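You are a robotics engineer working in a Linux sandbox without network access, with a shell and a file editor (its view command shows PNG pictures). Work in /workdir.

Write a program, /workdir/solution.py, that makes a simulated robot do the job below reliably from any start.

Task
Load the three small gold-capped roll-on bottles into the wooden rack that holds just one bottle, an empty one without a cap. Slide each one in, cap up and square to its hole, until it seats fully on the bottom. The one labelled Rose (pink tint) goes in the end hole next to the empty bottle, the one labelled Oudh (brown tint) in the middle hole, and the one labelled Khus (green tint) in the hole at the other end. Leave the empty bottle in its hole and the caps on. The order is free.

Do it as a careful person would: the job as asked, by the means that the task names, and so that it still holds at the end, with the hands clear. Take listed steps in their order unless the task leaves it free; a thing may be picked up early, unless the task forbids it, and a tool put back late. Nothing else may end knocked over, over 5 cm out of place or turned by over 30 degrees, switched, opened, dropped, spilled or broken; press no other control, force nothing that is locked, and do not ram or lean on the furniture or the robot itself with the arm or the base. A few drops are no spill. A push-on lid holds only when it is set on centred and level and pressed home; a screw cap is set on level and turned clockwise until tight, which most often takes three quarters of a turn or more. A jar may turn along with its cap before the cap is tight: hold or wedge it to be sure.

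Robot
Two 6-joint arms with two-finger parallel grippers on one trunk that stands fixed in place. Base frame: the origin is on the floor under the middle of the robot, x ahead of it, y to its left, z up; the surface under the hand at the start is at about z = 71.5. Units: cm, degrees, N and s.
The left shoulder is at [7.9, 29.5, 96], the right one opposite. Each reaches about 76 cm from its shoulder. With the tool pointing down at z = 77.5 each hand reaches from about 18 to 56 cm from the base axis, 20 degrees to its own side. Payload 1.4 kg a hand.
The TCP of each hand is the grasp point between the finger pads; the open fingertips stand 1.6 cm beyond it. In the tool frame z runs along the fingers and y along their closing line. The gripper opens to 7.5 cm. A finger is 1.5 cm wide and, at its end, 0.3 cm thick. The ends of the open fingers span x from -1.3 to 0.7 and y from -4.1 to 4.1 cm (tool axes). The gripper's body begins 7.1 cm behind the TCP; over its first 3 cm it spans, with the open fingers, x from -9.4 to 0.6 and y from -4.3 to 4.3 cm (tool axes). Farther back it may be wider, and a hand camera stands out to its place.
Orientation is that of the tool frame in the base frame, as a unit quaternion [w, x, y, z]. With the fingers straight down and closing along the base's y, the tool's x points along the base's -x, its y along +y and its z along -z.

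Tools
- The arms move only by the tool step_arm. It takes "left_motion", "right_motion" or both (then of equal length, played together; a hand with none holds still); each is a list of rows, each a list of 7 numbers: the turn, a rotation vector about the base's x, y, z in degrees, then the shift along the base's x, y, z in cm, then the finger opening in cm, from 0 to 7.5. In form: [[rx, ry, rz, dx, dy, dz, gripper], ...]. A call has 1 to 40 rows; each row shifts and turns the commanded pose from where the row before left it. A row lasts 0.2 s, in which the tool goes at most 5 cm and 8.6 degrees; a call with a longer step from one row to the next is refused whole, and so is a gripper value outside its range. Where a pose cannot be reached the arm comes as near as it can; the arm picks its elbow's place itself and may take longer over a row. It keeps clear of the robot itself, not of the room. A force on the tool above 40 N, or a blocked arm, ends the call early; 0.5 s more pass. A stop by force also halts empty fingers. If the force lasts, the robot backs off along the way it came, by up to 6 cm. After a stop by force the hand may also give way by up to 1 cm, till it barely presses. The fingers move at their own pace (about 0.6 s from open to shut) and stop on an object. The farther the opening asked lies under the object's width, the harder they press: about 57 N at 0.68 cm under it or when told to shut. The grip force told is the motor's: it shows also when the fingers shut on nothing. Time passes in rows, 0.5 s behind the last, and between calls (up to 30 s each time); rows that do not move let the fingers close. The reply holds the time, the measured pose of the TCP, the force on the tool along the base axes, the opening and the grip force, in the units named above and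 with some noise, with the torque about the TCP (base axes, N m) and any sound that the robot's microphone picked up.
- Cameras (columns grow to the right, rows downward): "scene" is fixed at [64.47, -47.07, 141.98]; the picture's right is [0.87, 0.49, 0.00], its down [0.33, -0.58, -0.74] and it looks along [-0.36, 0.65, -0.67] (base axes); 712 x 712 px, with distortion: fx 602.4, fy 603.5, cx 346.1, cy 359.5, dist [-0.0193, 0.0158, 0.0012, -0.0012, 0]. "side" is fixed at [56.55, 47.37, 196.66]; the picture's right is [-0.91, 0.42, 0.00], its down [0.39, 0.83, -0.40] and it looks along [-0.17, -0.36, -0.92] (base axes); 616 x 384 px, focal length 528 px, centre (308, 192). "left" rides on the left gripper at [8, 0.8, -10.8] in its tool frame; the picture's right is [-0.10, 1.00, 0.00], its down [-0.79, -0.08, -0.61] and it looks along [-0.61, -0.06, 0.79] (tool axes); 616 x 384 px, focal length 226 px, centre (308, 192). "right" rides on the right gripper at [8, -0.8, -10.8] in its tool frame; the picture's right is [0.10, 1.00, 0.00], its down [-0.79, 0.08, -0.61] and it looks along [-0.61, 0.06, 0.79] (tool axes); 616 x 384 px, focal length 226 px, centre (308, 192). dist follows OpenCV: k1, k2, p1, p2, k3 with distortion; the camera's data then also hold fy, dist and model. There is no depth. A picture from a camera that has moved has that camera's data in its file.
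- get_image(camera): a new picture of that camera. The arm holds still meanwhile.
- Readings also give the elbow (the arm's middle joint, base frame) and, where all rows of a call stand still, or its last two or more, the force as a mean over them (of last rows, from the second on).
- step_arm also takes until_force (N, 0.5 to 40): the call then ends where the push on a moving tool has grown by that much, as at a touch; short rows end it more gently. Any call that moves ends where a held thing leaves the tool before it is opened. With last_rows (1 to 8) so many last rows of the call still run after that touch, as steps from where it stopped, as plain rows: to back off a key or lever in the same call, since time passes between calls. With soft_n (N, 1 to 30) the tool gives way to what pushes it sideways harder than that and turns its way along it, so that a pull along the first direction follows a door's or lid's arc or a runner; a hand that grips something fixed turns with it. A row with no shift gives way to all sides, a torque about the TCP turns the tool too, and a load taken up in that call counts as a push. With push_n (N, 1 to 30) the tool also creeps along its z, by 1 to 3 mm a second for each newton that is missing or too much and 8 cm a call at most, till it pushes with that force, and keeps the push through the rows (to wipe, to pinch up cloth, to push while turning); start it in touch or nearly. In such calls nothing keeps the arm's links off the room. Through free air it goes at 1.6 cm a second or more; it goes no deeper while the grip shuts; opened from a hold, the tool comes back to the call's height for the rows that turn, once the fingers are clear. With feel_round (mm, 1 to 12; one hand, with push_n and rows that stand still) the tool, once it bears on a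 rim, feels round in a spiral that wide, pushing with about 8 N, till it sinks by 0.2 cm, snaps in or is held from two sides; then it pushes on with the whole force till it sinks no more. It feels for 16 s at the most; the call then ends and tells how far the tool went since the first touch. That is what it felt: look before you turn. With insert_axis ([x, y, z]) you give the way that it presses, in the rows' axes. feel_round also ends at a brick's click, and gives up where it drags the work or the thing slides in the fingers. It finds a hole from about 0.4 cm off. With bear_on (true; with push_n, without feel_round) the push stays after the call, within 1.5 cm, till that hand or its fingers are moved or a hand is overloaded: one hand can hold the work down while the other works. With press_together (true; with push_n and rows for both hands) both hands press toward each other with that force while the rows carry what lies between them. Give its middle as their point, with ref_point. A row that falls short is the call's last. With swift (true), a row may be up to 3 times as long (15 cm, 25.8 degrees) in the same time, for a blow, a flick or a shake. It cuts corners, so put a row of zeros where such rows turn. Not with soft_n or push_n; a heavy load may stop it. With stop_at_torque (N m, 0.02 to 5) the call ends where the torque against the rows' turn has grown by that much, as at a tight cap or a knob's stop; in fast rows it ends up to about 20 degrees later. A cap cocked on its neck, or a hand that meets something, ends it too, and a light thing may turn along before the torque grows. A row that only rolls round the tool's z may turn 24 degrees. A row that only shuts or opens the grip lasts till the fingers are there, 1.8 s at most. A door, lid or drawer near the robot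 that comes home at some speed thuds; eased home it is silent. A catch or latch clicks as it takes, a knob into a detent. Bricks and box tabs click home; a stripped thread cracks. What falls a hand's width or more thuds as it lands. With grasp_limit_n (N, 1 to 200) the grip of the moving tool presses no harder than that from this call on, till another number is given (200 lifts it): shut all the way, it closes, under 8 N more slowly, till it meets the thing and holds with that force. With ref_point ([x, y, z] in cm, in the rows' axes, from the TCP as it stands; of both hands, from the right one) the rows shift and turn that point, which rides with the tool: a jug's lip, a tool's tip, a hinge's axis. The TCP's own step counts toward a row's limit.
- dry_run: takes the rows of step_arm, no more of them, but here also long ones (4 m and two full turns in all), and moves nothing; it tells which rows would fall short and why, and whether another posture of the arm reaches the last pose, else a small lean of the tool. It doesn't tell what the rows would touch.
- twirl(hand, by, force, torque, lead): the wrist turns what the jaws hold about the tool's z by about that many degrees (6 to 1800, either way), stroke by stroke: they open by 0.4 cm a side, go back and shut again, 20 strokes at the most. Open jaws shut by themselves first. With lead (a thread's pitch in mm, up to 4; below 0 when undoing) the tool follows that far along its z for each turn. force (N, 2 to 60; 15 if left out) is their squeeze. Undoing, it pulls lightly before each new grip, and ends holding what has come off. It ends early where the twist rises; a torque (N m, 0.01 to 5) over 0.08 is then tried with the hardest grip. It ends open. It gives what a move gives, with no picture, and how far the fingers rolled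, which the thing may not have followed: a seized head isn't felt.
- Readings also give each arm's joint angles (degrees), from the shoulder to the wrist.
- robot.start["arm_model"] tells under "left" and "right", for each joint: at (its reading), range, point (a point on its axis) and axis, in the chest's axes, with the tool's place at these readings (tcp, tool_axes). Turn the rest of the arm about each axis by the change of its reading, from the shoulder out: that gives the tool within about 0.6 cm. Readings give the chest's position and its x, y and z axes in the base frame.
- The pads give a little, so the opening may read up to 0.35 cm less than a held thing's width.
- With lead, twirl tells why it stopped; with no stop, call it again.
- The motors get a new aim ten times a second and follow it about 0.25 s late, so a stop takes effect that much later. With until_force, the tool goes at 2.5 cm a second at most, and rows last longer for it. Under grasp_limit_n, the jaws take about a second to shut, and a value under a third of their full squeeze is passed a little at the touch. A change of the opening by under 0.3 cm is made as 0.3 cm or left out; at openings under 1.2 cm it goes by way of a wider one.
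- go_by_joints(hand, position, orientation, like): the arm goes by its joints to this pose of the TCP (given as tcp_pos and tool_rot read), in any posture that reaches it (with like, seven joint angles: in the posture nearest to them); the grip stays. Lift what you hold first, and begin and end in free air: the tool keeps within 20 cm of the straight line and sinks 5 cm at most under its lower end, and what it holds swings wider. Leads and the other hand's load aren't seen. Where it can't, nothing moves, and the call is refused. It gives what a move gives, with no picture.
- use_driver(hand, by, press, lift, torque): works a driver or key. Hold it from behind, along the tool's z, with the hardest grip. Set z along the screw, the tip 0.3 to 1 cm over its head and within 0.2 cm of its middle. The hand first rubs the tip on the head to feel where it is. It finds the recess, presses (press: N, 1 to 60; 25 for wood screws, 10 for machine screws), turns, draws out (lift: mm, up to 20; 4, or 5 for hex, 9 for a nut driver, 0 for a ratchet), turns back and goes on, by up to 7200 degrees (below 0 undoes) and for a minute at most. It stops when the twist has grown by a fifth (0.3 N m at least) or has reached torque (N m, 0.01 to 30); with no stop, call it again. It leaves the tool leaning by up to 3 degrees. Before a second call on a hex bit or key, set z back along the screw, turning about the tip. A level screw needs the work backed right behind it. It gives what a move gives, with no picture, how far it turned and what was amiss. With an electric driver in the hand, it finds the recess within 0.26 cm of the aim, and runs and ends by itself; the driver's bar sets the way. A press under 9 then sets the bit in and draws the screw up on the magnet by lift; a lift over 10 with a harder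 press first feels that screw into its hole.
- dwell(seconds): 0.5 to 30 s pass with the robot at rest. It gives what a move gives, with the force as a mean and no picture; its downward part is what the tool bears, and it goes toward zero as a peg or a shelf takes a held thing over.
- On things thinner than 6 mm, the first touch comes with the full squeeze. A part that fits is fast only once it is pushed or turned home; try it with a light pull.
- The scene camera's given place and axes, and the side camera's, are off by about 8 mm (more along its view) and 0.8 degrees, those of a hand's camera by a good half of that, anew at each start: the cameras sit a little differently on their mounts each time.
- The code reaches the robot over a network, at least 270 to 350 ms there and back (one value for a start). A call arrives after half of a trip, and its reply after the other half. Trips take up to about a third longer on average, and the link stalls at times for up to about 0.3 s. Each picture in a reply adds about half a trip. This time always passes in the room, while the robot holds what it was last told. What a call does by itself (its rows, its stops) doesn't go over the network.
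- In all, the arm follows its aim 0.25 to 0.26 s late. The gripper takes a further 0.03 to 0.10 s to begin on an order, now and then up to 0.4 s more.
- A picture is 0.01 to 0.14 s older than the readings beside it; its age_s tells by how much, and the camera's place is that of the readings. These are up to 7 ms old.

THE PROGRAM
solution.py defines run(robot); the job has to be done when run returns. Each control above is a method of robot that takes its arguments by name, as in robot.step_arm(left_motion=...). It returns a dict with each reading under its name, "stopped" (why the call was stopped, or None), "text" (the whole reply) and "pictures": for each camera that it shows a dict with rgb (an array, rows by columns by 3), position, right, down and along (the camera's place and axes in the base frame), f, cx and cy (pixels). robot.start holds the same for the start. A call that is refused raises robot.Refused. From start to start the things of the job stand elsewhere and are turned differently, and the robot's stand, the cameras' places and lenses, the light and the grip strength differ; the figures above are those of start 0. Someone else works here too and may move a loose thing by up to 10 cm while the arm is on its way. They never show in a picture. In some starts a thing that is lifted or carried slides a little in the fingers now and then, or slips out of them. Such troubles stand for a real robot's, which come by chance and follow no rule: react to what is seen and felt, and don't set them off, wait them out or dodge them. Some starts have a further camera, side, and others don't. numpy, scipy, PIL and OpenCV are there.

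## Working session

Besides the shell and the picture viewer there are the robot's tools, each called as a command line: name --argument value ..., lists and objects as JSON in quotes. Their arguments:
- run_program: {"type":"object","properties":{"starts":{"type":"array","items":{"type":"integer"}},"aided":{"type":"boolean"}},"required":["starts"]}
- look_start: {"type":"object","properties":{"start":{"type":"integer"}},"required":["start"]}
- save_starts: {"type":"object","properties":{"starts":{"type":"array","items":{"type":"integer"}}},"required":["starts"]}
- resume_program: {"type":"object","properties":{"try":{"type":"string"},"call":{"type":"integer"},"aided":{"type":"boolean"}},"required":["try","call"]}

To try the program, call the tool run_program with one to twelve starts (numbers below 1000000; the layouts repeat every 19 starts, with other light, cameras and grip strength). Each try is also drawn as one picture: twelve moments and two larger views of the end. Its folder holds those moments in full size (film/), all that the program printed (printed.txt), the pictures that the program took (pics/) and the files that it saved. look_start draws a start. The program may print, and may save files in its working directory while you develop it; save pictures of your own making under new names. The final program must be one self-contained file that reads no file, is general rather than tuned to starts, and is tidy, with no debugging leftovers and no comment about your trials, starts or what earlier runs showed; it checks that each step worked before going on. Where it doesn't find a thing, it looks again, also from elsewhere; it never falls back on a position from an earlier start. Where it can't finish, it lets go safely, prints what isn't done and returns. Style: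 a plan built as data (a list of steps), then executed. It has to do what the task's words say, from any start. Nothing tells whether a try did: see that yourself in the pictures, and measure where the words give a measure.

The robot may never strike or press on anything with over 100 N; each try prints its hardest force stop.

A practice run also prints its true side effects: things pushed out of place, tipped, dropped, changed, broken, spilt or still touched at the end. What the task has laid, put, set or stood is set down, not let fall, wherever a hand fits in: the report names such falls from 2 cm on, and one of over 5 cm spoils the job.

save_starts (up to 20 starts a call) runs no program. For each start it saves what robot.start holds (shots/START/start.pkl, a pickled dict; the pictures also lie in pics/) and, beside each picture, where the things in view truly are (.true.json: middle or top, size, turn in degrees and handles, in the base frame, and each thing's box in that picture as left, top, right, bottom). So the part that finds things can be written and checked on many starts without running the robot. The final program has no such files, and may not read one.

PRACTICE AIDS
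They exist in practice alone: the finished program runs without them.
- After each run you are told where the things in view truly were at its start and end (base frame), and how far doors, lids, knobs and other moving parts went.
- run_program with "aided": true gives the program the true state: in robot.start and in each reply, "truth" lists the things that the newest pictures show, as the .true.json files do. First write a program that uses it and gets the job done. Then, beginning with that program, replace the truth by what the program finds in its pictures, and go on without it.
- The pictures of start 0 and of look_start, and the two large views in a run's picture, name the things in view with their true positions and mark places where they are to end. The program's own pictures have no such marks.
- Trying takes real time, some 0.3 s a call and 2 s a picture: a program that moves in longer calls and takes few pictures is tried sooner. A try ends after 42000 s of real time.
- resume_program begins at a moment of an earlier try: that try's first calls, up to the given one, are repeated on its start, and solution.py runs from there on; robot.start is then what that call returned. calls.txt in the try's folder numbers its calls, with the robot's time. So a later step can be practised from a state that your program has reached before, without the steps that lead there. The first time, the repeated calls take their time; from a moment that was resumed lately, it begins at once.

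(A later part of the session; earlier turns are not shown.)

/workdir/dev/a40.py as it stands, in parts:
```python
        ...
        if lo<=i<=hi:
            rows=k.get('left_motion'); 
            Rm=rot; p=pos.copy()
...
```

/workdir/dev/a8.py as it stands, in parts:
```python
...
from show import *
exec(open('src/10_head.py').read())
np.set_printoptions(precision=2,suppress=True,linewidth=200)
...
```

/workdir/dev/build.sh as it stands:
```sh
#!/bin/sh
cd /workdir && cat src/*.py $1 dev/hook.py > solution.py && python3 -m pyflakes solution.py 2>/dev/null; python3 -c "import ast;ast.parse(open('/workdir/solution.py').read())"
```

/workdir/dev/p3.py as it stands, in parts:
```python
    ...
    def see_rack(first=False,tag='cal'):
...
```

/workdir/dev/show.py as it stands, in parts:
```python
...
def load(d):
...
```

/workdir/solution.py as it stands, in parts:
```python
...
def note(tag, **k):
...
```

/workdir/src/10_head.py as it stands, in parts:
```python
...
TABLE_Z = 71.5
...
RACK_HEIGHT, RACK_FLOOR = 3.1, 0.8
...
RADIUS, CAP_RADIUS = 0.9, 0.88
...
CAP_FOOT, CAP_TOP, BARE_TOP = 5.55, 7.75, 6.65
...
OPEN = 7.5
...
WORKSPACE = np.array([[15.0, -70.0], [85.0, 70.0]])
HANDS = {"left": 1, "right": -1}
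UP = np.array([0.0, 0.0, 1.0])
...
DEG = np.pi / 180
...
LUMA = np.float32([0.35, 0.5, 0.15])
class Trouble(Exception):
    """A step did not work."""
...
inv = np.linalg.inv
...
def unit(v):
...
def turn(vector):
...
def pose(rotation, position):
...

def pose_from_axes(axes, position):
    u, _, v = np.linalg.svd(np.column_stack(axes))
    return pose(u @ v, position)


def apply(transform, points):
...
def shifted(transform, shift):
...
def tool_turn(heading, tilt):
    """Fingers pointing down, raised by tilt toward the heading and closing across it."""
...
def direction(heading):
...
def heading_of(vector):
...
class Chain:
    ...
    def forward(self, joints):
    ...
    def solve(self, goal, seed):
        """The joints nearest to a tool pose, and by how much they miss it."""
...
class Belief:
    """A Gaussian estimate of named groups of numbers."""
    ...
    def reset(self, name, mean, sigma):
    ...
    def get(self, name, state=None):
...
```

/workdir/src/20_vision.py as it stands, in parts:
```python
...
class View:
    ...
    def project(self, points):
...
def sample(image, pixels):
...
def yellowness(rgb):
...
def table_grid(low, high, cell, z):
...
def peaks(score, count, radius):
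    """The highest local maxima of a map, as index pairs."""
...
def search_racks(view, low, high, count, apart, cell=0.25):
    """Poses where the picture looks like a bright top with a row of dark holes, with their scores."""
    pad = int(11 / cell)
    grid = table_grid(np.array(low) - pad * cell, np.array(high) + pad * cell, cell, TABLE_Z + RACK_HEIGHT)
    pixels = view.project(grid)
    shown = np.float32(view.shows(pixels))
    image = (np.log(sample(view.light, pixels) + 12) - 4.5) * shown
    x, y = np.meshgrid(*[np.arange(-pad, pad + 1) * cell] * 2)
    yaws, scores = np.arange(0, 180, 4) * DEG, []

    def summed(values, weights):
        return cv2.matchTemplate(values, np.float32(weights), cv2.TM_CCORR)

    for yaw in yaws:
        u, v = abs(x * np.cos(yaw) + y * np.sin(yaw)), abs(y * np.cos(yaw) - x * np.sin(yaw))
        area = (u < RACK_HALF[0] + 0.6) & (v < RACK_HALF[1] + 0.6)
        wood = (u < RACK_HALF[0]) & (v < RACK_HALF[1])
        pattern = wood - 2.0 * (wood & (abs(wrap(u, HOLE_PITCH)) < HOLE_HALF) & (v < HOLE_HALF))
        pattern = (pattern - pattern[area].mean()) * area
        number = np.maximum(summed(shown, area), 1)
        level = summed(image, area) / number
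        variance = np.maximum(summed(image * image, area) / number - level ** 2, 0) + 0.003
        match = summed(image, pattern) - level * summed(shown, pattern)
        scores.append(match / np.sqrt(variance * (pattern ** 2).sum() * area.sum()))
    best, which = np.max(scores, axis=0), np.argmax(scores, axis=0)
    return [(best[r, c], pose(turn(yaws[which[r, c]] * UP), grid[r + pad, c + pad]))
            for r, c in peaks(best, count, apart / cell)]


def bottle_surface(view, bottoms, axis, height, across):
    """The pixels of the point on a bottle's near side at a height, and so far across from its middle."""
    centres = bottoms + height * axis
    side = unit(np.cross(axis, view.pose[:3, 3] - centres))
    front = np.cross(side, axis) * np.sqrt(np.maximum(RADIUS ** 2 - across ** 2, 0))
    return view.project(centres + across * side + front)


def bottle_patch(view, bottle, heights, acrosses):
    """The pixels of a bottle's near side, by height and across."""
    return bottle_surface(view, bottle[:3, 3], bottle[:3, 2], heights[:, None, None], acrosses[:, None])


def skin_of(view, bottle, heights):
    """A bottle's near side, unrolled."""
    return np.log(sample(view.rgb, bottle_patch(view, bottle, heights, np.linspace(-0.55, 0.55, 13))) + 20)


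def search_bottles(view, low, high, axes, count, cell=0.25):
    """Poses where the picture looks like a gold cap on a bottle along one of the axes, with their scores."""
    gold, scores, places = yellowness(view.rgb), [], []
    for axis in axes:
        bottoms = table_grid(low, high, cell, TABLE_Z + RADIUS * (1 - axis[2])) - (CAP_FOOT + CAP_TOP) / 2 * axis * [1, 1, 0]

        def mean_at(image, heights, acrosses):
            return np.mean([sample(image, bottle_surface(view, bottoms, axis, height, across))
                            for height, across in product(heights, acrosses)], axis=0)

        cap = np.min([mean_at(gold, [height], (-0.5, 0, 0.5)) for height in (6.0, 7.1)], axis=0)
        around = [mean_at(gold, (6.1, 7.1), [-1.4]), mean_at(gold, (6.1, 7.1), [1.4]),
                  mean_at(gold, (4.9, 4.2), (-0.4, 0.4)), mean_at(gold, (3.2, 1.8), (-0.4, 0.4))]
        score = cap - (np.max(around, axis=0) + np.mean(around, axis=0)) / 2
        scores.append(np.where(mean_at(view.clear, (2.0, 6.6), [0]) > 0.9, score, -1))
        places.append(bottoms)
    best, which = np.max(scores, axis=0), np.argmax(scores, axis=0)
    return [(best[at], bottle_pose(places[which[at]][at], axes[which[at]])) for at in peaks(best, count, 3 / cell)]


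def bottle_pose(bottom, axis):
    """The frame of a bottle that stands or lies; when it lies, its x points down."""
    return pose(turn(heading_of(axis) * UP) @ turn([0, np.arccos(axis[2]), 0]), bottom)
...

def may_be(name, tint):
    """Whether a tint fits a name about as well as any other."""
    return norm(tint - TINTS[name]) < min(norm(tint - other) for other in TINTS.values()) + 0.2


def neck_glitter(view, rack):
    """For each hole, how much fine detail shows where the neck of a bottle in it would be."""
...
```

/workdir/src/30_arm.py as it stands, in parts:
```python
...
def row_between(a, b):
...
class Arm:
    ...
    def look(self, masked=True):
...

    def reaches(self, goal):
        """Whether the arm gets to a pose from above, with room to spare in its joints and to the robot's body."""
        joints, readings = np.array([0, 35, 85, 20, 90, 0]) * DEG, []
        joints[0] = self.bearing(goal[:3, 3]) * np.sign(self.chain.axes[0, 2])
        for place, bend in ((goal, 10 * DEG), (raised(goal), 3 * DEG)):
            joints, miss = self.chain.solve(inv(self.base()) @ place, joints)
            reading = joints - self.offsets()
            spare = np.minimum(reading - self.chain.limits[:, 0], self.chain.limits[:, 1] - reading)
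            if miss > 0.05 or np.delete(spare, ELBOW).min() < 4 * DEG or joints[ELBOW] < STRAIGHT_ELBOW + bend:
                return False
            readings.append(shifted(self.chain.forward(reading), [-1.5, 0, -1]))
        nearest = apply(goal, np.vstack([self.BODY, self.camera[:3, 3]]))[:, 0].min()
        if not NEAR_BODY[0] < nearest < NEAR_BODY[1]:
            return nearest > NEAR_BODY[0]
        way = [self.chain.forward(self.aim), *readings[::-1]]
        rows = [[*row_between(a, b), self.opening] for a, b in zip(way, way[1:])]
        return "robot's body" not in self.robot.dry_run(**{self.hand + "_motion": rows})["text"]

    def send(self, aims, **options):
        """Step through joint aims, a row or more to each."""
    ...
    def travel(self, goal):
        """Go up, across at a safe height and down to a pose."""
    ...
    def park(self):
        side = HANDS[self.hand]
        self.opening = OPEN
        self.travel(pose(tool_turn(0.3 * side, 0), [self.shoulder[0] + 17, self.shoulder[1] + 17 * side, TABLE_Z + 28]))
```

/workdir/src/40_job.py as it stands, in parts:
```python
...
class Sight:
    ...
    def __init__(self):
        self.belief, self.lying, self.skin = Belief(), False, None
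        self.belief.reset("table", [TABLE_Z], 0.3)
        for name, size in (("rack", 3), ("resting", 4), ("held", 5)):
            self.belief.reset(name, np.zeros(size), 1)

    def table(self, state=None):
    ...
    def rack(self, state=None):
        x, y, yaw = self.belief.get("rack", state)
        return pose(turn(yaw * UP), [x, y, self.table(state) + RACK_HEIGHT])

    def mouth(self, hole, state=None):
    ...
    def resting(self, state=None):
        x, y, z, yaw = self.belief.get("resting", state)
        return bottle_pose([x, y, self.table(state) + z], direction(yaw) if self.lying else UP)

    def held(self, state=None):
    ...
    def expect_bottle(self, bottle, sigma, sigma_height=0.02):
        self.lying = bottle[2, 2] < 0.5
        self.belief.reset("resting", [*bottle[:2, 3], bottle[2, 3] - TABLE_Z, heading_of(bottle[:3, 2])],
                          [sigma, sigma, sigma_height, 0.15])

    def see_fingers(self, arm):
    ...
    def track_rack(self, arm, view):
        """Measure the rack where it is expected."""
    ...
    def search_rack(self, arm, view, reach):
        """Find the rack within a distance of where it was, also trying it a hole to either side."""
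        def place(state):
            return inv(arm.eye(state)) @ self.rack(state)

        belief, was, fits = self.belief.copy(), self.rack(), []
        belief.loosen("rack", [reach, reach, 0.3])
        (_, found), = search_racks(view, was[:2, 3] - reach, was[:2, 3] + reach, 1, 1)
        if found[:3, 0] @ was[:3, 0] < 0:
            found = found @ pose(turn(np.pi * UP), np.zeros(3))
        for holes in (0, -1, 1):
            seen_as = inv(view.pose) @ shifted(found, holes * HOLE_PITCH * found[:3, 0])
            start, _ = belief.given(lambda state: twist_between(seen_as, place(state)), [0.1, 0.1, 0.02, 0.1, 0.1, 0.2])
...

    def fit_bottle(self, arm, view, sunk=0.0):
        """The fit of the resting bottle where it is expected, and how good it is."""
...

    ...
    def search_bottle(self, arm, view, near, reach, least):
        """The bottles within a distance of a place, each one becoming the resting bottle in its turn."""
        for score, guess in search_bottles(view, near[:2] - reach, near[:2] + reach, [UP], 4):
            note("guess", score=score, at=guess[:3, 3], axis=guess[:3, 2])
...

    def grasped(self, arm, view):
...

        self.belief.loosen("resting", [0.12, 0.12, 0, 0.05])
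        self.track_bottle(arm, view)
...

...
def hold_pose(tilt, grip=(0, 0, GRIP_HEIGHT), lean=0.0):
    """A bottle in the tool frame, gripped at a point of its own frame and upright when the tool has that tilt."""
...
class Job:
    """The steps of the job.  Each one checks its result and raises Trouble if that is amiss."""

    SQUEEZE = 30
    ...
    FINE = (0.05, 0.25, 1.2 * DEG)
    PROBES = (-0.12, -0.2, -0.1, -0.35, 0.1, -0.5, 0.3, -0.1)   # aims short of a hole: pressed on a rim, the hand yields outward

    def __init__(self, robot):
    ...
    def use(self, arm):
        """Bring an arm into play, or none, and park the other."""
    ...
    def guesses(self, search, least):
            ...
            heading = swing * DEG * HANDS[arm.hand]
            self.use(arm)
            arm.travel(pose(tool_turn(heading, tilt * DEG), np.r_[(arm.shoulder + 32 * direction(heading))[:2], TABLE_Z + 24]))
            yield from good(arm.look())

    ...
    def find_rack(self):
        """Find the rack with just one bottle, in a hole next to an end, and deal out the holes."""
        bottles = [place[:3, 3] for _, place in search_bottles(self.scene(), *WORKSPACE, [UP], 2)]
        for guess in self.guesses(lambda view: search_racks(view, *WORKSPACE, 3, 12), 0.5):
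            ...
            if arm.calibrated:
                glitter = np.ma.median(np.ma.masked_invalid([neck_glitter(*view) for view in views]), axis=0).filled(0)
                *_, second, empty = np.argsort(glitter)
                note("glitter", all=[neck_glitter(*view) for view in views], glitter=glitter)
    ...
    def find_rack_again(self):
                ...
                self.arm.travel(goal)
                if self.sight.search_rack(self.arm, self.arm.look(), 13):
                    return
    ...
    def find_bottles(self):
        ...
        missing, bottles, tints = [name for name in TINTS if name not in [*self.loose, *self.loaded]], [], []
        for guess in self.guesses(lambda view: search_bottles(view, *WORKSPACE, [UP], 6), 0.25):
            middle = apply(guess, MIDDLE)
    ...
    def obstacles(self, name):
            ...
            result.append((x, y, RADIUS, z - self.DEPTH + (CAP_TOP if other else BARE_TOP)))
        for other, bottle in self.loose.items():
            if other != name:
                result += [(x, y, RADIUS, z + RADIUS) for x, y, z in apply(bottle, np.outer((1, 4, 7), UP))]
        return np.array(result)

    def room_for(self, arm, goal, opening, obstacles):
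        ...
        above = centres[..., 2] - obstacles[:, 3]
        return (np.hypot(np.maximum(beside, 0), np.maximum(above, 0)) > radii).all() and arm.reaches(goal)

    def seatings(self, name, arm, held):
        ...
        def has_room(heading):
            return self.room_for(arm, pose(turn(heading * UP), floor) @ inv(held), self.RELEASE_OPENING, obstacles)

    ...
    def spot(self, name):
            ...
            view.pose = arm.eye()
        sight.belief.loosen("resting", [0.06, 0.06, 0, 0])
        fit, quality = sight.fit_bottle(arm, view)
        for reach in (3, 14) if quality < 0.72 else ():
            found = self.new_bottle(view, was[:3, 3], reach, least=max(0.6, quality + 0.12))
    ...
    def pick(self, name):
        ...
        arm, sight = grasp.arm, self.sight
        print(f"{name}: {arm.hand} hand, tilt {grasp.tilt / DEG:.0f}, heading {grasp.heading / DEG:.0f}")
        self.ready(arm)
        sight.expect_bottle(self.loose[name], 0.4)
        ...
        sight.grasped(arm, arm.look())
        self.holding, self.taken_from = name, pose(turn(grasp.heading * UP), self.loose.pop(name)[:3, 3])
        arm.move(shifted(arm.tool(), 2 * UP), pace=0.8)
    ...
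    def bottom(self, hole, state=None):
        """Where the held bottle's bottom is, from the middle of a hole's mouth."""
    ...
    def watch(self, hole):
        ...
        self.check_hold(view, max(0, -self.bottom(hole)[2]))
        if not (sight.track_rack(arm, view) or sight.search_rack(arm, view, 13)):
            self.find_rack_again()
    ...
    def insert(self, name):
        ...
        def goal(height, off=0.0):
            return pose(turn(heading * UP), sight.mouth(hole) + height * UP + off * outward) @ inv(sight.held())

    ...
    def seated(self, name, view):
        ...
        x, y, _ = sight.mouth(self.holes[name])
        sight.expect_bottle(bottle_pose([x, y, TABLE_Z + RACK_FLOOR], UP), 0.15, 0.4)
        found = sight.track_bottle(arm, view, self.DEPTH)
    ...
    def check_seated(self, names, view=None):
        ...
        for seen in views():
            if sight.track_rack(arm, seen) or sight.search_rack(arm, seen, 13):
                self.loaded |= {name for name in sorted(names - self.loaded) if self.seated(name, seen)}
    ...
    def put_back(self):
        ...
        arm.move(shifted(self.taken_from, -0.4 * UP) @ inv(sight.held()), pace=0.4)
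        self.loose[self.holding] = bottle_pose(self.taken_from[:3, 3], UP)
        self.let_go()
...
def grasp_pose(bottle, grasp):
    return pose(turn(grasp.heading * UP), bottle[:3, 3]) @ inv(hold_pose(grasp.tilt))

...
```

```bash
cd /workdir && python3 - <<'E'
def edit(p,pairs):
    s=open(p).read()
    for a,b in pairs:
        assert s.count(a)==1,(s.count(a),a)
        s=s.replace(a,b)
    open(p,'w').write(s)
edit('src/30_arm.py',[("    def reaches(self, goal):","    def reaches(self, goal, opening=None):"),
 ("rows = [[*row_between(a, b), self.opening] for a, b in zip(way, way[1:])]","rows = [[*row_between(a, b), opening or self.opening] for a, b in zip(way, way[1:])]")])
edit('src/40_job.py',[("> radii).all() and arm.reaches(goal)","> radii).all() and arm.reaches(goal, opening)")])
E
dev/build.sh; python3 dev/notes.py runs/015_start78 250 319 | cut -c1-200 | grep -E "BOTTOM|rim" | sed -E 's/held.*rack/rack/' | head -40
```

```text
260 slid match=0.86 slide=0.25 swing=0.0 | rack 0.86/190 s1.6 e[1.] | BOTTOM [-3.5   1.04  8.34]
263 rack 0.80/181 s2.3 e[1.] | BOTTOM [-0.19 -0.13  1.97]
265 rack 0.80/186 s2.3 e[1.] | BOTTOM [-0.28  0.3   1.08]
267 rack 0.77/190 s2.0 e[0.83] | BOTTOM [-0.39  0.44  0.31]
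269 rack 0.80/184 s2.1 e[1.] | BOTTOM [-0.02  0.03  0.44]
271 rack 0.80/182 s2.2 e[1.] | BOTTOM [ 0.09 -0.08  0.18]
273 rack 0.82/179 s2.2 e[1.] | BOTTOM [ 0.16 -0.16  0.17] | on the rim 
275 rack 0.80/183 s3.1 e[1.] | BOTTOM [-0.25  0.11  1.87]
277 rack 0.77/175 s2.0 e[1.] | BOTTOM [0.17 0.05 1.34]
279 rack 0.80/181 s2.1 e[1.] | BOTTOM [-0.03  0.11  0.74]
281 rack 0.84/178 s2.3 e[1.] | BOTTOM [ 0.18 -0.11  0.2 ]
283 rack 0.81/176 s1.9 e[1.] | BOTTOM [ 0.28 -0.35  0.21] | on the rim 
285 rack 0.79/179 s2.6 e[1.] | BOTTOM [-0.09  0.2   1.8 ]
287 rack 0.80/184 s2.1 e[0.83] | BOTTOM [-0.17  0.33  1.08]
289 rack 0.82/185 s2.5 e[0.83] | BOTTOM [-0.33  0.34  0.34]
291 rack 0.80/183 s2.2 e[1.] | BOTTOM [-0.06  0.07  0.42]
293 rack 0.81/181 s2.5 e[1.] | BOTTOM [ 0.1  -0.14  0.22]
295 rack 0.81/178 s2.0 e[1.] | BOTTOM [ 0.21 -0.28  0.22] | on the rim 
297 rack 0.79/184 s2.7 e[0.83] | BOTTOM [-0.32  0.38  1.7 ]
299 rack 0.78/182 s1.8 e[1.] | BOTTOM [-0.19  0.13  1.26]
301 rack 0.81/185 s2.0 e[1.] | BOTTOM [-0.16  0.11  0.66]
303 rack 0.82/187 s2.2 e[1.] | BOTTOM [-0.23  0.26  0.35]
305 rack 0.80/186 s3.6 e[1.] | BOTTOM [-0.14  0.14 -0.26]
307 rack 0.80/184 s2.2 e[1.] | BOTTOM [-0.12  0.01 -0.75]
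309 rack 0.76/177 s2.3 e[1.] | BOTTOM [-0.01  0.11 -2.03]
311 rack 0.78/175 s2.5 e[1.] | BOTTOM [ 0.    0.09 -2.05]
```

```bash
cd /workdir && rm -rf old/src5 && cp -r src old/src5 && python3 - <<'E'
def edit(p,pairs):
    s=open(p).read()
    for a,b in pairs:
        assert s.count(a)==1,(s.count(a),a)
        s=s.replace(a,b)
    open(p,'w').write(s)
s=open('src/20_vision.py').read()
i,j=s.index('def bottle_surface('),s.index('def may_be(')
s=s[:i]+'''def bottle_surface(view, bottoms, axis, height, across):
    """The pixels of the point on a bottle's near side at a height, and so far across from its middle."""
    centres = bottoms + height * axis
    side = unit(np.cross(axis, view.pose[:3, 3] - centres))
    front = np.cross(side, axis) * np.sqrt(np.maximum(RADIUS ** 2 - across ** 2, 0))
    return view.project(centres + across * side + front)


def bottle_patch(view, bottle, heights, acrosses):
    """The pixels of a bottle's near side, by height and across."""
    return bottle_surface(view, bottle[:3, 3], bottle[:3, 2], heights[:, None, None], acrosses[:, None])


def skin_of(view, bottle, heights):
    """A bottle's near side, unrolled."""
    return np.log(sample(view.rgb, bottle_patch(view, bottle, heights, np.linspace(-0.55, 0.55, 13))) + 20)


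def search_bottles(view, low, high, count, cell=0.25):
    """Poses where the picture looks like a standing bottle with a gold cap, with their scores."""
    gold, bottoms = yellowness(view.rgb), table_grid(low, high, cell, TABLE_Z)

    def mean_at(image, heights, acrosses):
        return np.mean([sample(image, bottle_surface(view, bottoms, UP, height, across))
                        for height, across in product(heights, acrosses)], axis=0)

    cap = np.min([mean_at(gold, [height], (-0.5, 0, 0.5)) for height in (6.0, 7.1)], axis=0)
    around = [mean_at(gold, (6.1, 7.1), [-1.4]), mean_at(gold, (6.1, 7.1), [1.4]),
              mean_at(gold, (4.9, 4.2), (-0.4, 0.4)), mean_at(gold, (3.2, 1.8), (-0.4, 0.4))]
    score = cap - (np.max(around, axis=0) + np.mean(around, axis=0)) / 2
    score = np.where(mean_at(view.clear, (2.0, 6.6), [0]) > 0.9, score, -1)
    return [(score[at], upright(bottoms[at])) for at in peaks(score, count, 3 / cell)]


def tint_of(view, bottle):
    """How much greener and lighter the table looks through a bottle's oil than beside it."""
    def colour(acrosses):
        return np.median(sample(view.rgb, bottle_patch(view, bottle, np.linspace(3.85, 4.4, 5), acrosses)), axis=(0, 1))

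    share = np.log((colour(np.linspace(-0.5, 0.5, 7)) + 5) / (colour(np.r_[-2.2:-1.2:6j, 1.2:2.2:6j]) + 5))
    return np.array([1.5 * (share[1] - share[0]), share @ LUMA])


'''+s[j:]
open('src/20_vision.py','w').write(s)
edit('src/20_vision.py',[("pose(turn(yaws[which[r, c]] * UP), grid[r + pad, c + pad])","upright(grid[r + pad, c + pad], yaws[which[r, c]])")])
edit('src/10_head.py',[('''def pose_from_axes(''','''def upright(position, heading=0.0):
    return pose(turn(heading * UP), position)


def pose_from_axes(''')])
edit('src/30_arm.py',[('''        side = HANDS[self.hand]
        self.opening = OPEN
        self.travel(pose(tool_turn(0.3 * side, 0), [self.shoulder[0] + 17, self.shoulder[1] + 17 * side, TABLE_Z + 28]))
''','''        """Open the hand and take it aside, out of the scene camera's way."""
        side, (x, y, _) = HANDS[self.hand], self.shoulder
        self.opening = OPEN
        self.travel(pose(tool_turn(0.3 * side, 0), [x + 17, y + 17 * side, TABLE_Z + 28]))
''')])
edit('src/40_job.py',[
("self.belief, self.lying, self.skin = Belief(), False, None","self.belief, self.skin = Belief(), None"),
('("resting", 4)','("resting", 3)'),
("return pose(turn(yaw * UP), [x, y, self.table(state) + RACK_HEIGHT])","return upright([x, y, self.table(state) + RACK_HEIGHT], yaw)"),
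('''        x, y, z, yaw = self.belief.get("resting", state)
        return bottle_pose([x, y, self.table(state) + z], direction(yaw) if self.lying else UP)
''','''        """The pose of the bottle that stands on the table or in the rack."""
        return upright(self.belief.get("resting", state) + self.table(state) * UP)
'''),
('''        self.lying = bottle[2, 2] < 0.5
        self.belief.reset("resting", [*bottle[:2, 3], bottle[2, 3] - TABLE_Z, heading_of(bottle[:3, 2])],
                          [sigma, sigma, sigma_height, 0.15])
''','''        self.belief.reset("resting", bottle[:3, 3] - TABLE_Z * UP, [sigma, sigma, sigma_height])
'''),
("found = found @ pose(turn(np.pi * UP), np.zeros(3))","found = found @ upright(np.zeros(3), np.pi)"),
("near[:2] + reach, [UP], 4)","near[:2] + reach, 4)"),
("[0.12, 0.12, 0, 0.05]","[0.12, 0.12, 0]"),
("*WORKSPACE, [UP], 2)","*WORKSPACE, 2)"),
("*WORKSPACE, [UP], 6)","*WORKSPACE, 6)"),
("[0.06, 0.06, 0, 0]","[0.06, 0.06, 0]"),
('''        for other, bottle in self.loose.items():
            if other != name:
                result += [(x, y, RADIUS, z + RADIUS) for x, y, z in apply(bottle, np.outer((1, 4, 7), UP))]
''','''        for other in self.loose.keys() - {name}:
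            x, y, z = self.loose[other][:3, 3]
            result.append((x, y, RADIUS, z + CAP_TOP))
'''),
("pose(turn(heading * UP), floor) @ inv(held)","upright(floor, heading) @ inv(held)"),
("pose(turn(grasp.heading * UP), self.loose.pop(name)[:3, 3])","upright(self.loose.pop(name)[:3, 3], grasp.heading)"),
("pose(turn(heading * UP), sight.mouth(hole) + height * UP + off * outward)","upright(sight.mouth(hole) + height * UP + off * outward, heading)"),
("bottle_pose([x, y, TABLE_Z + RACK_FLOOR], UP)","upright([x, y, TABLE_Z + RACK_FLOOR])"),
("bottle_pose(self.taken_from[:3, 3], UP)","upright(self.taken_from[:3, 3])"),
("pose(turn(grasp.heading * UP), bottle[:3, 3]) @ inv(hold_pose(grasp.tilt))","upright(bottle[:3, 3], grasp.heading) @ inv(hold_pose(grasp.tilt))"),
('''        print(f"{name}: {arm.hand} hand, tilt {grasp.tilt / DEG:.0f}, heading {grasp.heading / DEG:.0f}")
''','''        note("grasp", text=f"{name}: {arm.hand} hand, tilt {grasp.tilt / DEG:.0f}, heading {grasp.heading / DEG:.0f}")
'''),
('''    PROBES = (-0.12, -0.2, -0.1, -0.35, 0.1, -0.5, 0.3, -0.1)   # aims short of a hole: pressed on a rim, the hand yields outward
''','''    PROBES = (-0.12, -0.2, -0.1, -0.35, 0.1, -0.5, 0.3, -0.1)   # aims beyond a hole's middle, taken in turn
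'''),
('''            self.use(arm)
            arm.travel(pose(tool_turn(heading, tilt * DEG), np.r_[(arm.shoulder + 32 * direction(heading))[:2], TABLE_Z + 24]))
''','''            x, y, _ = arm.shoulder + 32 * direction(heading)
            self.use(arm)
            arm.travel(pose(tool_turn(heading, tilt * DEG), [x, y, TABLE_Z + 24]))
'''),
('''                glitter = np.ma.median(np.ma.masked_invalid([neck_glitter(*view) for view in views]), axis=0).filled(0)
''','''                glitter = np.ma.median(np.ma.masked_invalid([neck_glitter(*view) for view in views]), 0).filled(0)
'''),
])
E
cat > dev/final.sh <<'E'
#!/bin/sh
cd /workdir && cat src/*.py | grep -vE '^\s*note\(' > solution.py && python3 -c "import ast;ast.parse(open('/workdir/solution.py').read())" && python3 -m pyflakes solution.py; awk 'length>120{print FILENAME": "FNR": "length}' solution.py; grep -n "note(\|print(" solution.py; wc -l solution.py
E
chmod +x dev/final.sh; dev/final.sh
```

```text
solution.py: 934: 121
1298:        print(f"{aim}: {trouble}")
1318:    print("Not loaded: " + ", ".join(undone) if undone else "All three bottles are seated.")
1318 solution.py
python3.13: No module named pyflakes
```

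```bash
cd /workdir && sed -n 934p solution.py && cat > dev/lint.py <<'E'
import ast,collections,builtins,re
src=open('/workdir/solution.py').read(); t=ast.parse(src)
words=collections.Counter(re.findall(r'[A-Za-z_]\w*',src))
names=set()
for n in ast.walk(t):
    if isinstance(n,(ast.FunctionDef,ast.ClassDef)): names.add(n.name)
    elif isinstance(n,ast.Name) and isinstance(n.ctx,ast.Store): names.add(n.id)
    elif isinstance(n,ast.alias): names.add(n.asname or n.name)
    elif isinstance(n,ast.Attribute) and isinstance(n.ctx,ast.Store): names.add(n.attr)
    elif isinstance(n,ast.arg): names.add(n.arg)
print('once:',[n for n in names if words[n]<2])
print('undefined:',{n.id for n in ast.walk(t) if isinstance(n,ast.Name) and n.id not in names and not hasattr(builtins,n.id)})
for f in ast.walk(t):
    if isinstance(f,ast.FunctionDef):
        st={n.id for n in ast.walk(f) if isinstance(n,ast.Name) and isinstance(n.ctx,ast.Store)}|{a.arg for a in f.args.args}
        ld={n.id for n in ast.walk(f) if isinstance(n,ast.Name) and isinstance(n.ctx,ast.Load)}
        if st-ld-{'_','self'}: print(f.name,st-ld-{'_','self'})
E
sed -i 's/python3 -m pyflakes solution.py/python3 dev\/lint.py/' dev/final.sh; dev/final.sh
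```

```text
                if (views and self.sight.track_rack(arm, view)) or self.sight.search_rack(arm, view, 13 if views else 8):
once: ['run']
undefined: {'trouble'}
solution.py: 934: 121
1298:        print(f"{aim}: {trouble}")
1318:    print("Not loaded: " + ", ".join(undone) if undone else "All three bottles are seated.")
1318 solution.py
```

```bash
cd /workdir && python3 - <<'E'
def edit(p,pairs):
    s=open(p).read()
    for a,b in pairs:
        assert s.count(a)==1,(s.count(a),a)
        s=s.replace(a,b)
    open(p,'w').write(s)
edit('src/40_job.py',[
("if (views and self.sight.track_rack(arm, view)) or self.sight.search_rack(arm, view, 13 if views else 8):",
 "if self.sight.see_rack(arm, view) if views else self.sight.search_rack(arm, view, 8):"),
("if not (sight.track_rack(arm, view) or sight.search_rack(arm, view, 13)):","if not sight.see_rack(arm, view):"),
("if sight.track_rack(arm, seen) or sight.search_rack(arm, seen, 13):","if sight.see_rack(arm, seen):"),
("self.sight.search_rack(self.arm, self.arm.look(), 13)","self.sight.search_rack(self.arm, self.arm.look(), SEARCH)"),
("for reach in (3, 14) if quality","for reach in (3, SEARCH) if quality"),
('''    def fit_bottle(self''','''    def see_rack(self, arm, view):
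        return self.track_rack(arm, view) or self.search_rack(arm, view, SEARCH)

    def fit_bottle(self'''),
])
edit('src/10_head.py',[("HANDS = {","SEARCH = 13.5                        # how far round its last place a thing is looked for first\nHANDS = {")])
E
cat > dev/p12.py <<'E'


# dev: inject troubles to exercise the recovery code
_pick, _watch, _insert = Job.pick, Job.watch, Job.insert
SEEN = {}
def count(k):
    SEEN[k] = SEEN.get(k, 0) + 1; return SEEN[k]
def slip(self):
    print("  inject slip")
    self.robot.step_arm(**{self.arm.hand + "_motion": [[0] * 6 + [2.6]]})
    self.robot.step_arm(**{self.arm.hand + "_motion": [[0, 0, 0, 0, 0, 2.2, 2.6]] * 2})
    self.robot.step_arm(**{self.arm.hand + "_motion": [[0] * 6 + [0]]})
    self.arm.aim, _ = self.arm.chain.solve(shifted(self.arm.chain.forward(self.arm.aim), 4.4 * UP), self.arm.aim)
    self.arm.send([self.arm.aim])
def pick(self, name):
    _pick(self, name)
    if name == "Oudh" and count("b") == 1: slip(self)
def watch(self, hole):
    if self.holding == "Khus" and self.bottom(hole)[2] < -0.5 and count("c") == 1: slip(self)
    return _watch(self, hole)
def insert(self, name):
    if name == "Rose" and count("d") <= 4: raise Trouble("injected")
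    _insert(self, name)
Job.pick, Job.watch, Job.insert = pick, watch, insert
E
dev/build.sh dev/p12.py && echo built
```

```text
built
```

run_program --starts '[86,88,91]'

```text
start 86: the program ran to its end; ended at 603 s after 814 calls; force stops 0; side effects: none; picture: runs/016_start86/film.png
truly, at the start (base frame, cm): labelled roll-on bottle middle [55.2, 15.6, 74.8], turned -135.0 degrees; first sales rack hole top [34.1, -5.5, 72.3], turned -135.0 degrees; labelled roll-on bottle middle [46.0, 10.6, 74.8], turned -135.0 degrees; third sales rack hole top [29.0, -10.6, 72.3], turned -135.0 degrees; labelled roll-on bottle middle [41.0, 1.4, 74.8], turned -135.0 degrees; fifth sales rack hole top [23.9, -15.7, 72.3], turned -135.0 degrees; roll-on bottle middle [31.5, -8.1, 75.6], turned -135.0 degrees; sales rack middle [29.0, -10.6, 73.0], turned -135.0 degrees; gold cap middle [41.0, 1.4, 78.1], turned -135.0 degrees; felt pen middle [47.8, -17.9, 71.9], turned -37.0 degrees; gold cap middle [46.0, 10.6, 78.1], turned -135.0 degrees; syringe plunger middle [52.1, -23.3, 72.4], slid to -0.0 (shut 0.0, open 5.8); syringe middle [53.5, -22.2, 72.4], turned -141.0 degrees; roller plug middle [57.0, -7.4, 72.5], turned 62.0 degrees; tester card middle [26.9, -39.6, 71.5], turned -131.0 degrees; steel plug dish middle [58.7, -8.5, 72.3], turned -135.0 degrees
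truly, at the end (base frame, cm): labelled roll-on bottle middle [34.4, -5.9, 75.6], turned -131.0 degrees; first sales rack hole top [34.3, -5.8, 72.3], turned -135.0 degrees; labelled roll-on bottle middle [29.2, -11.1, 75.6], turned -139.0 degrees; third sales rack hole top [29.2, -10.9, 72.3], turned -135.0 degrees; labelled roll-on bottle middle [24.0, -15.8, 75.6], turned -135.0 degrees; fifth sales rack hole top [24.1, -16.0, 72.3], turned -135.0 degrees; roll-on bottle middle [31.7, -8.3, 75.6], turned -135.0 degrees; tester card middle [20.5, -47.4, 71.5], turned -140.0 degrees; tester card middle [26.9, -39.6, 71.5], turned -131.0 degrees; small glass beaker middle [11.3, -58.0, 74.4], turned -135.0 degrees; small steel funnel middle [21.6, -61.9, 73.5], turned -135.0 degrees; atomiser button middle [24.8, -72.8, 81.3], slid to -0.0 (shut 0.0, open 0.6); rose water atomiser middle [24.8, -72.8, 75.8], turned -135.0 degrees; roll-on bottle middle [55.7, -45.3, 87.8], turned -115.0 degrees; sponge middle [4.6, -67.5, 72.8]; gold cap middle [24.0, -15.8, 78.9], turned -135.0 degrees
truly, parts that move: syringe plunger slides from 0 (shut) to 58 (open) mm: -0 at the start, -0 to -0 on the way, -0 at the end; atomiser button slides from 0 (shut) to 6 (open) mm: -0 at the start, -0 to -0 on the way, -0 at the end
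load Khus: it is out of reach
load Khus: it is out of reach
load Khus: it is out of reach
load Khus: it is out of reach
  inject slip
load Oudh: it has slipped out
back off: Oudh not seen standing in the rack
load Rose: injected
load Rose: injected
load Rose: injected
load Rose: injected
check the rack: Khus and Rose not seen standing in the rack
  inject slip
load Khus: it has slipped out
All three bottles are seated.

start 88: the program ran to its end; ended at 341 s after 364 calls; force stops 0; side effects: none; picture: runs/016_start88/film.png
truly, at the start (base frame, cm): labelled roll-on bottle middle [55.2, 8.5, 74.8], turned -135.0 degrees; first sales rack hole top [34.1, -12.6, 72.3], turned -135.0 degrees; labelled roll-on bottle middle [46.0, 3.5, 74.8], turned -135.0 degrees; third sales rack hole top [29.0, -17.7, 72.3], turned -135.0 degrees; labelled roll-on bottle middle [41.0, -5.7, 74.8], turned -135.0 degrees; fifth sales rack hole top [23.9, -22.8, 72.3], turned -135.0 degrees; roll-on bottle middle [31.5, -15.1, 75.6], turned -135.0 degrees; sales rack middle [29.0, -17.7, 73.0], turned -135.0 degrees; gold cap middle [41.0, -5.7, 78.1], turned -135.0 degrees; felt pen middle [47.7, -25.0, 71.9], turned -37.0 degrees; syringe plunger middle [52.1, -30.4, 72.4], slid to -0.0 (shut 0.0, open 5.8); syringe middle [53.5, -29.3, 72.4], turned -141.0 degrees; gold cap middle [46.0, 3.5, 78.1], turned -135.0 degrees; roller plug middle [57.0, -14.5, 72.5], turned 62.0 degrees; tester card middle [26.9, -46.7, 71.5], turned -131.0 degrees; steel plug dish middle [58.7, -15.6, 72.3], turned -135.0 degrees
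truly, at the end (base frame, cm): labelled roll-on bottle middle [34.3, -12.9, 75.6], turned -131.0 degrees; first sales rack hole top [34.2, -12.7, 72.3], turned -135.0 degrees; labelled roll-on bottle middle [29.1, -18.0, 75.6], turned -134.0 degrees; third sales rack hole top [29.1, -17.8, 72.3], turned -135.0 degrees; labelled roll-on bottle middle [24.0, -22.7, 75.6], turned -130.0 degrees; fifth sales rack hole top [24.0, -22.8, 72.3], turned -135.0 degrees; roll-on bottle middle [31.6, -15.2, 75.6], turned -135.0 degrees; tester card middle [26.9, -46.7, 71.5], turned -131.0 degrees; tester card middle [20.5, -54.4, 71.5], turned -140.0 degrees; gold cap middle [24.0, -22.7, 78.9], turned -130.0 degrees; small glass beaker middle [11.3, -65.1, 74.4], turned -135.0 degrees; small steel funnel middle [21.6, -68.9, 73.5], turned -135.0 degrees; roll-on bottle middle [55.7, -52.4, 87.8], turned -115.0 degrees; gold cap middle [29.1, -18.0, 78.9], turned -134.0 degrees; atomiser button middle [24.7, -79.9, 81.3], slid to -0.0 (shut 0.0, open 0.6); sales rack middle [29.1, -17.8, 73.0], turned -135.0 degrees
truly, parts that move: syringe plunger slides from 0 (shut) to 58 (open) mm: -0 at the start, -0 to -0 on the way, -0 at the end; atomiser button slides from 0 (shut) to 6 (open) mm: -0 at the start, -0 to -0 on the way, -0 at the end
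  inject slip
load Khus: it has slipped out
  inject slip
load Oudh: it has slipped out
back off: Oudh not seen standing in the rack
load Rose: injected
load Rose: injected
load Rose: injected
load Rose: injected
check the rack: Rose not seen standing in the rack
All three bottles are seated.

start 91: the program ran to its end; ended at 395 s after 251 calls; force stops 0; side effects: none; picture: runs/016_start91/film.png
truly, at the start (base frame, cm): labelled roll-on bottle middle [72.8, 19.1, 74.8], turned -135.0 degrees; first sales rack hole top [51.8, -2.0, 72.3], turned -135.0 degrees; labelled roll-on bottle middle [63.6, 14.2, 74.8], turned -135.0 degrees; third sales rack hole top [46.7, -7.1, 72.3], turned -135.0 degrees; labelled roll-on bottle middle [58.7, 5.0, 74.8], turned -135.0 degrees; fifth sales rack hole top [41.6, -12.2, 72.3], turned -135.0 degrees; roll-on bottle middle [49.2, -4.5, 75.6], turned -135.0 degrees; sales rack middle [46.7, -7.1, 73.0], turned -135.0 degrees; gold cap middle [58.7, 5.0, 78.1], turned -135.0 degrees; gold cap middle [63.6, 14.2, 78.1], turned -135.0 degrees; tester card middle [44.6, -36.1, 71.5], turned -131.0 degrees; gold cap middle [72.8, 19.1, 78.1], turned -135.0 degrees; felt pen middle [65.4, -14.3, 71.9], turned -37.0 degrees; tester card middle [38.2, -43.8, 71.5], turned -140.0 degrees
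truly, at the end (base frame, cm): labelled roll-on bottle middle [51.4, -1.5, 75.6], turned -134.0 degrees; first sales rack hole top [51.2, -1.4, 72.3], turned -133.0 degrees; labelled roll-on bottle middle [46.5, -6.7, 75.6], turned -131.0 degrees; third sales rack hole top [46.3, -6.6, 72.3], turned -133.0 degrees; labelled roll-on bottle middle [41.2, -11.8, 75.6], turned -133.0 degrees; fifth sales rack hole top [41.3, -11.9, 72.3], turned -133.0 degrees; roll-on bottle middle [48.8, -4.0, 75.6], turned -134.0 degrees; small glass beaker middle [29.0, -54.4, 74.4], turned -135.0 degrees; sponge middle [22.3, -64.0, 72.8]; tester card middle [38.2, -43.8, 71.5], turned -140.0 degrees; small steel funnel middle [39.3, -58.3, 73.5], turned -135.0 degrees; atomiser button middle [42.4, -69.3, 81.3], slid to -0.0 (shut 0.0, open 0.6); tester card middle [44.6, -36.1, 71.5], turned -131.0 degrees; rose water atomiser middle [42.4, -69.3, 75.8], turned -135.0 degrees; kitchen scale middle [12.7, -77.1, 72.4], turned -135.0 degrees; gold cap middle [41.2, -11.8, 78.9], turned -133.0 degrees
truly, parts that move: atomiser button slides from 0 (shut) to 6 (open) mm: -0 at the start, -0 to -0 on the way, -0 at the end; syringe plunger slides from 0 (shut) to 58 (open) mm: -0 at the start, -0 to -0 on the way, -0 at the end
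  inject slip
load Khus: it does not show in the fingers
  inject slip
load Oudh: it has slipped out
back off: Oudh not seen standing in the rack
load Rose: injected
load Rose: injected
load Rose: injected
load Rose: injected
check the rack: Rose not seen standing in the rack
All three bottles are seated.
```

```bash
cd /workdir && python3 - <<'E'
import sys; sys.path.insert(0,'dev')
from show import *
L,N=load('runs/016_start86')
d=[i for i,l in enumerate(L) if l[0]=='dry_run']
tr=[(i,t,k.get('text')) for i,t,k in N if t in('trouble','grasp')]; print(tr)
for i in list(range(29,42))+[i for i in d if i>tr[-4][0]-40][:30]:
    if L[i][0]=='dry_run': print(i,np.round(L[i][1]['left_motion'],1).tolist(),L[i][2]['text'].replace("left hand would fall short: ","")[:75])
E
python3 dev/a40.py runs/016_start86 29 140 2>/dev/null | grep "ok$" | head
```

```text
[(132, 'trouble', 'it is out of reach'), (238, 'trouble', 'it is out of reach'), (344, 'trouble', 'it is out of reach'), (450, 'trouble', 'it is out of reach'), (474, 'grasp', 'Oudh: left hand, tilt 30, heading -56'), (492, 'trouble', 'it has slipped out'), (500, 'trouble', 'Oudh not seen standing in the rack'), (526, 'grasp', 'Oudh: left hand, tilt 30, heading -57'), (602, 'grasp', 'Rose: left hand, tilt 30, heading -27'), (612, 'trouble', 'injected'), (614, 'trouble', 'injected'), (616, 'trouble', 'injected'), (618, 'trouble', 'injected'), (632, 'trouble', 'Khus and Rose not seen standing in the rack'), (660, 'grasp', 'Khus: left hand, tilt 30, heading -80'), (753, 'trouble', 'it has slipped out'), (777, 'grasp', 'Rose: left hand, tilt 30, heading -27')]
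29 [[-5.9, -3.3, -9.8, -17.0, -19.9, 2.0, 3.0], [-0.0, 0.0, -0.0, -0.1, -0.4, -10.6, 3.0]] row 2 (row 2: the arm would meet the robot's body; short by 5.4 cm and 0.0 
30 [[-6.0, -3.8, -19.8, -17.0, -19.8, 2.0, 3.0], [-0.0, 0.0, -0.0, -0.1, -0.4, -10.6, 3.0]] row 2 (row 2: the arm would meet the robot's body; short by 5.9 cm and 0.0 
31 [[-6.0, -4.3, -29.8, -16.9, -19.8, 2.0, 3.0], [-0.0, 0.0, -0.0, -0.1, -0.4, -10.6, 3.0]] row 2 (row 2: the arm would meet the robot's body; short by 6.2 cm and 0.0 
32 [[-6.0, -4.7, -39.8, -16.9, -19.8, 2.0, 3.0], [-0.0, 0.0, -0.0, -0.1, -0.4, -10.6, 3.0]] row 2 (row 2: the arm would meet the robot's body; short by 6.2 cm and 0.0 
33 [[-5.9, -5.1, -49.8, -16.9, -19.8, 1.9, 3.0], [-0.0, 0.0, -0.0, -0.1, -0.4, -10.6, 3.0]] row 2 (row 2: the arm would meet the robot's body; short by 6.0 cm and 0.0 
34 [[-5.8, -5.5, -59.8, -16.9, -19.7, 1.9, 3.0], [-0.0, 0.0, -0.0, -0.1, -0.4, -10.6, 3.0]] row 2 (row 2: the arm would meet the robot's body; short by 5.4 cm and 0.0 
35 [[-5.6, -5.9, -69.8, -16.8, -19.7, 1.8, 3.0], [-0.0, 0.0, -0.0, -0.1, -0.4, -10.6, 3.0]] row 2 (row 2: the arm would meet the robot's body; short by 5.1 cm and 0.0 
36 [[-5.5, -6.2, -79.9, -16.8, -19.7, 1.7, 3.0], [-0.0, 0.0, -0.0, -0.1, -0.4, -10.6, 3.0]] row 2 (row 2: the arm would meet the robot's body; short by 5.1 cm and 0.0 
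37 [[-5.3, -6.4, -89.9, -16.8, -19.7, 1.6, 3.0], [-0.0, 0.0, -0.0, -0.1, -0.4, -10.6, 3.0]] row 2 (row 2: the arm would meet the robot's body; short by 4.7 cm and 0.0 
38 [[-5.0, -6.7, -99.9, -16.8, -19.6, 1.5, 3.0], [-0.0, 0.0, -0.0, -0.1, -0.4, -10.6, 3.0]] row 2 (row 2: the arm would meet the robot's body; short by 4.1 cm and 0.0 
39 [[-4.8, -6.9, -109.9, -16.7, -19.6, 1.4, 3.0], [-0.0, 0.0, -0.0, -0.1, -0.4, -10.5, 3.0]] row 2 (row 2: the arm would meet the robot's body; short by 3.0 cm and 0.0 
40 [[-8.8, -6.1, -9.7, -17.0, -19.8, 2.1, 3.0], [-0.0, 0.0, -0.0, -0.1, -0.4, -10.6, 3.0]] row 2 (row 2: the arm would meet the robot's body; short by 5.6 cm and 0.0 
41 [[-9.1, -6.3, -19.7, -17.0, -19.8, 2.1, 3.0], [-0.0, 0.0, -0.0, -0.1, -0.4, -10.6, 3.0]] row 2 (row 2: the arm would meet the robot's body; short by 6.0 cm and 0.0 
593 [[1.2, -1.0, -0.3, 3.6, 6.1, 4.2, 3.0], [-0.0, 0.0, -0.0, -0.1, -0.3, -10.5, 3.0]] every row is in reach
594 [[-1.3, 5.8, 69.2, 3.5, 5.9, 3.9, 3.0], [-0.0, 0.0, -0.0, -0.1, -0.3, -10.5, 3.0]] every row is in reach
595 [[-3.2, 1.5, 59.6, 3.4, 5.9, 4.1, 3.0], [-0.0, 0.0, -0.0, -0.1, -0.3, -10.5, 3.0]] every row is in reach
596 [[-5.7, -2.4, 49.8, 3.4, 6.0, 4.2, 3.0], [-0.0, 0.0, -0.0, -0.1, -0.3, -10.6, 3.0]] every row is in reach
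597 [[-1.6, 6.8, 79.1, 3.5, 5.9, 3.8, 3.0], [-0.0, 0.0, -0.0, -0.1, -0.3, -10.5, 3.0]] every row is in reach
598 [[-8.7, -5.8, 40.0, 3.4, 6.0, 4.4, 3.0], [-0.0, 0.0, -0.0, -0.1, -0.3, -10.6, 3.0]] every row is in reach
599 [[-2.4, -2.9, -0.2, 3.6, 6.2, 4.3, 3.0], [-0.0, 0.0, -0.0, -0.1, -0.3, -10.6, 3.0]] every row is in reach
600 [[-3.3, 2.2, 69.5, 3.4, 5.9, 3.9, 3.0], [-0.0, 0.0, -0.0, -0.1, -0.3, -10.5, 3.0]] every row is in reach
601 [[-6.0, -4.3, 9.8, 3.5, 6.1, 4.4, 3.0], [-0.0, 0.0, -0.0, -0.1, -0.3, -10.6, 3.0]] every row is in reach
602 [[-5.5, -1.9, 59.8, 3.4, 5.9, 4.1, 3.0], [-0.0, 0.0, -0.0, -0.1, -0.3, -10.5, 3.0]] row 2 (row 2: the arm would meet the robot's body; short by 4.7 cm and 0.0 
627 [[-2.9, -0.3, -35.1, -31.2, -22.0, 6.3, 3.0], [-0.0, 0.0, -0.0, -0.0, -0.1, -1.5, 3.0]] every row is in reach
630 [[1.3, -3.1, -30.0, 2.0, 1.0, 0.8, 3.0], [-0.0, 0.0, -0.0, -0.0, -0.0, -1.5, 3.0]] every row is in reach
635 [[0.1, 6.1, 41.6, -7.4, -11.6, -0.5, 3.0], [-0.0, 0.0, -0.0, -0.2, -0.3, -10.5, 3.0]] row 2 (row 2: the arm would meet the robot's body; short by 3.5 cm and 0.0 
636 [[0.4, 5.0, 31.7, -7.3, -11.6, -0.5, 3.0], [-0.0, 0.0, -0.0, -0.2, -0.3, -10.5, 3.0]] row 2 (row 2: the arm would meet the robot's body; short by 3.7 cm and 0.0 
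637 [[0.7, 3.9, 21.7, -7.3, -11.5, -0.5, 3.0], [-0.0, 0.0, -0.0, -0.2, -0.3, -10.5, 3.0]] row 2 (row 2: the arm would meet the robot's body; short by 3.2 cm and 0.0 
638 [[1.0, 2.7, 11.8, -7.3, -11.5, -0.5, 3.0], [-0.0, 0.0, -0.0, -0.2, -0.3, -10.5, 3.0]] every row is in reach
639 [[-3.7, 4.8, 41.6, -7.4, -11.6, -0.4, 3.0], [-0.0, 0.0, -0.0, -0.2, -0.3, -10.5, 3.0]] row 2 (row 2: the arm would meet the robot's body; short by 4.4 cm and 0.0 
640 [[-3.5, 4.0, 31.7, -7.4, -11.5, -0.4, 3.0], [-0.0, 0.0, -0.0, -0.2, -0.3, -10.5, 3.0]] row 2 (row 2: the arm would meet the robot's body; short by 4.5 cm and 0.0 
641 [[-3.3, 3.2, 21.7, -7.3, -11.5, -0.4, 3.0], [-0.0, 0.0, -0.0, -0.2, -0.3, -10.5, 3.0]] row 2 (row 2: the arm would meet the robot's body; short by 4.3 cm and 0.0 
642 [[-3.0, 2.5, 11.7, -7.3, -11.5, -0.4, 3.0], [-0.0, 0.0, -0.0, -0.2, -0.3, -10.5, 3.0]] every row is in reach
643 [[-7.6, 3.5, 41.6, -7.4, -11.5, -0.3, 3.0], [-0.0, 0.0, -0.0, -0.2, -0.3, -10.5, 3.0]] row 2 (row 2: the arm would meet the robot's body; short by 5.3 cm and 0.0 
644 [[-7.5, 3.1, 31.6, -7.4, -11.5, -0.3, 3.0], [-0.0, 0.0, -0.0, -0.2, -0.3, -10.5, 3.0]] row 2 (row 2: the arm would meet the robot's body; short by 5.4 cm and 0.0 
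645 [[-7.2, 2.6, 21.7, -7.3, -11.5, -0.3, 3.0], [-0.0, 0.0, -0.0, -0.2, -0.3, -10.5, 3.0]] row 2 (row 2: the arm would meet the robot's body; short by 5.3 cm and 0.0 
646 [[-7.0, 2.2, 11.7, -7.3, -11.4, -0.3, 3.0], [-0.0, 0.0, -0.0, -0.2, -0.3, -10.5, 3.0]] every row is in reach
647 [[-11.5, 2.3, 41.6, -7.5, -11.5, -0.2, 3.0], [-0.0, 0.0, -0.0, -0.2, -0.3, -10.5, 3.0]] row 2 (row 2: the arm would meet the robot's body; short by 6.1 cm and 0.0 
648 [[-11.4, 2.1, 31.6, -7.4, -11.5, -0.2, 3.0], [-0.0, 0.0, -0.0, -0.2, -0.3, -10.6, 3.0]] row 2 (row 2: the arm would meet the robot's body; short by 6.2 cm and 0.0 
649 [[-11.2, 2.0, 21.6, -7.4, -11.4, -0.1, 3.0], [-0.0, 0.0, -0.0, -0.2, -0.3, -10.6, 3.0]] row 2 (row 2: the arm would meet the robot's body; short by 6.2 cm and 0.0 
650 [[-11.0, 1.9, 11.6, -7.3, -11.4, -0.2, 3.0], [-0.0, 0.0, -0.0, -0.2, -0.3, -10.6, 3.0]] every row is in reach
651 [[1.3, 1.6, 1.8, -7.3, -11.5, -0.5, 3.0], [-0.0, 0.0, -0.0, -0.2, -0.3, -10.5, 3.0]] every row is in reach
652 [[-15.3, 1.2, 31.5, -7.4, -11.4, -0.1, 3.0], [-0.0, 0.0, -0.0, -0.2, -0.3, -10.6, 3.0]] row 2 (row 2: the arm would meet the robot's body; short by 7.0 cm and 0.0 
```

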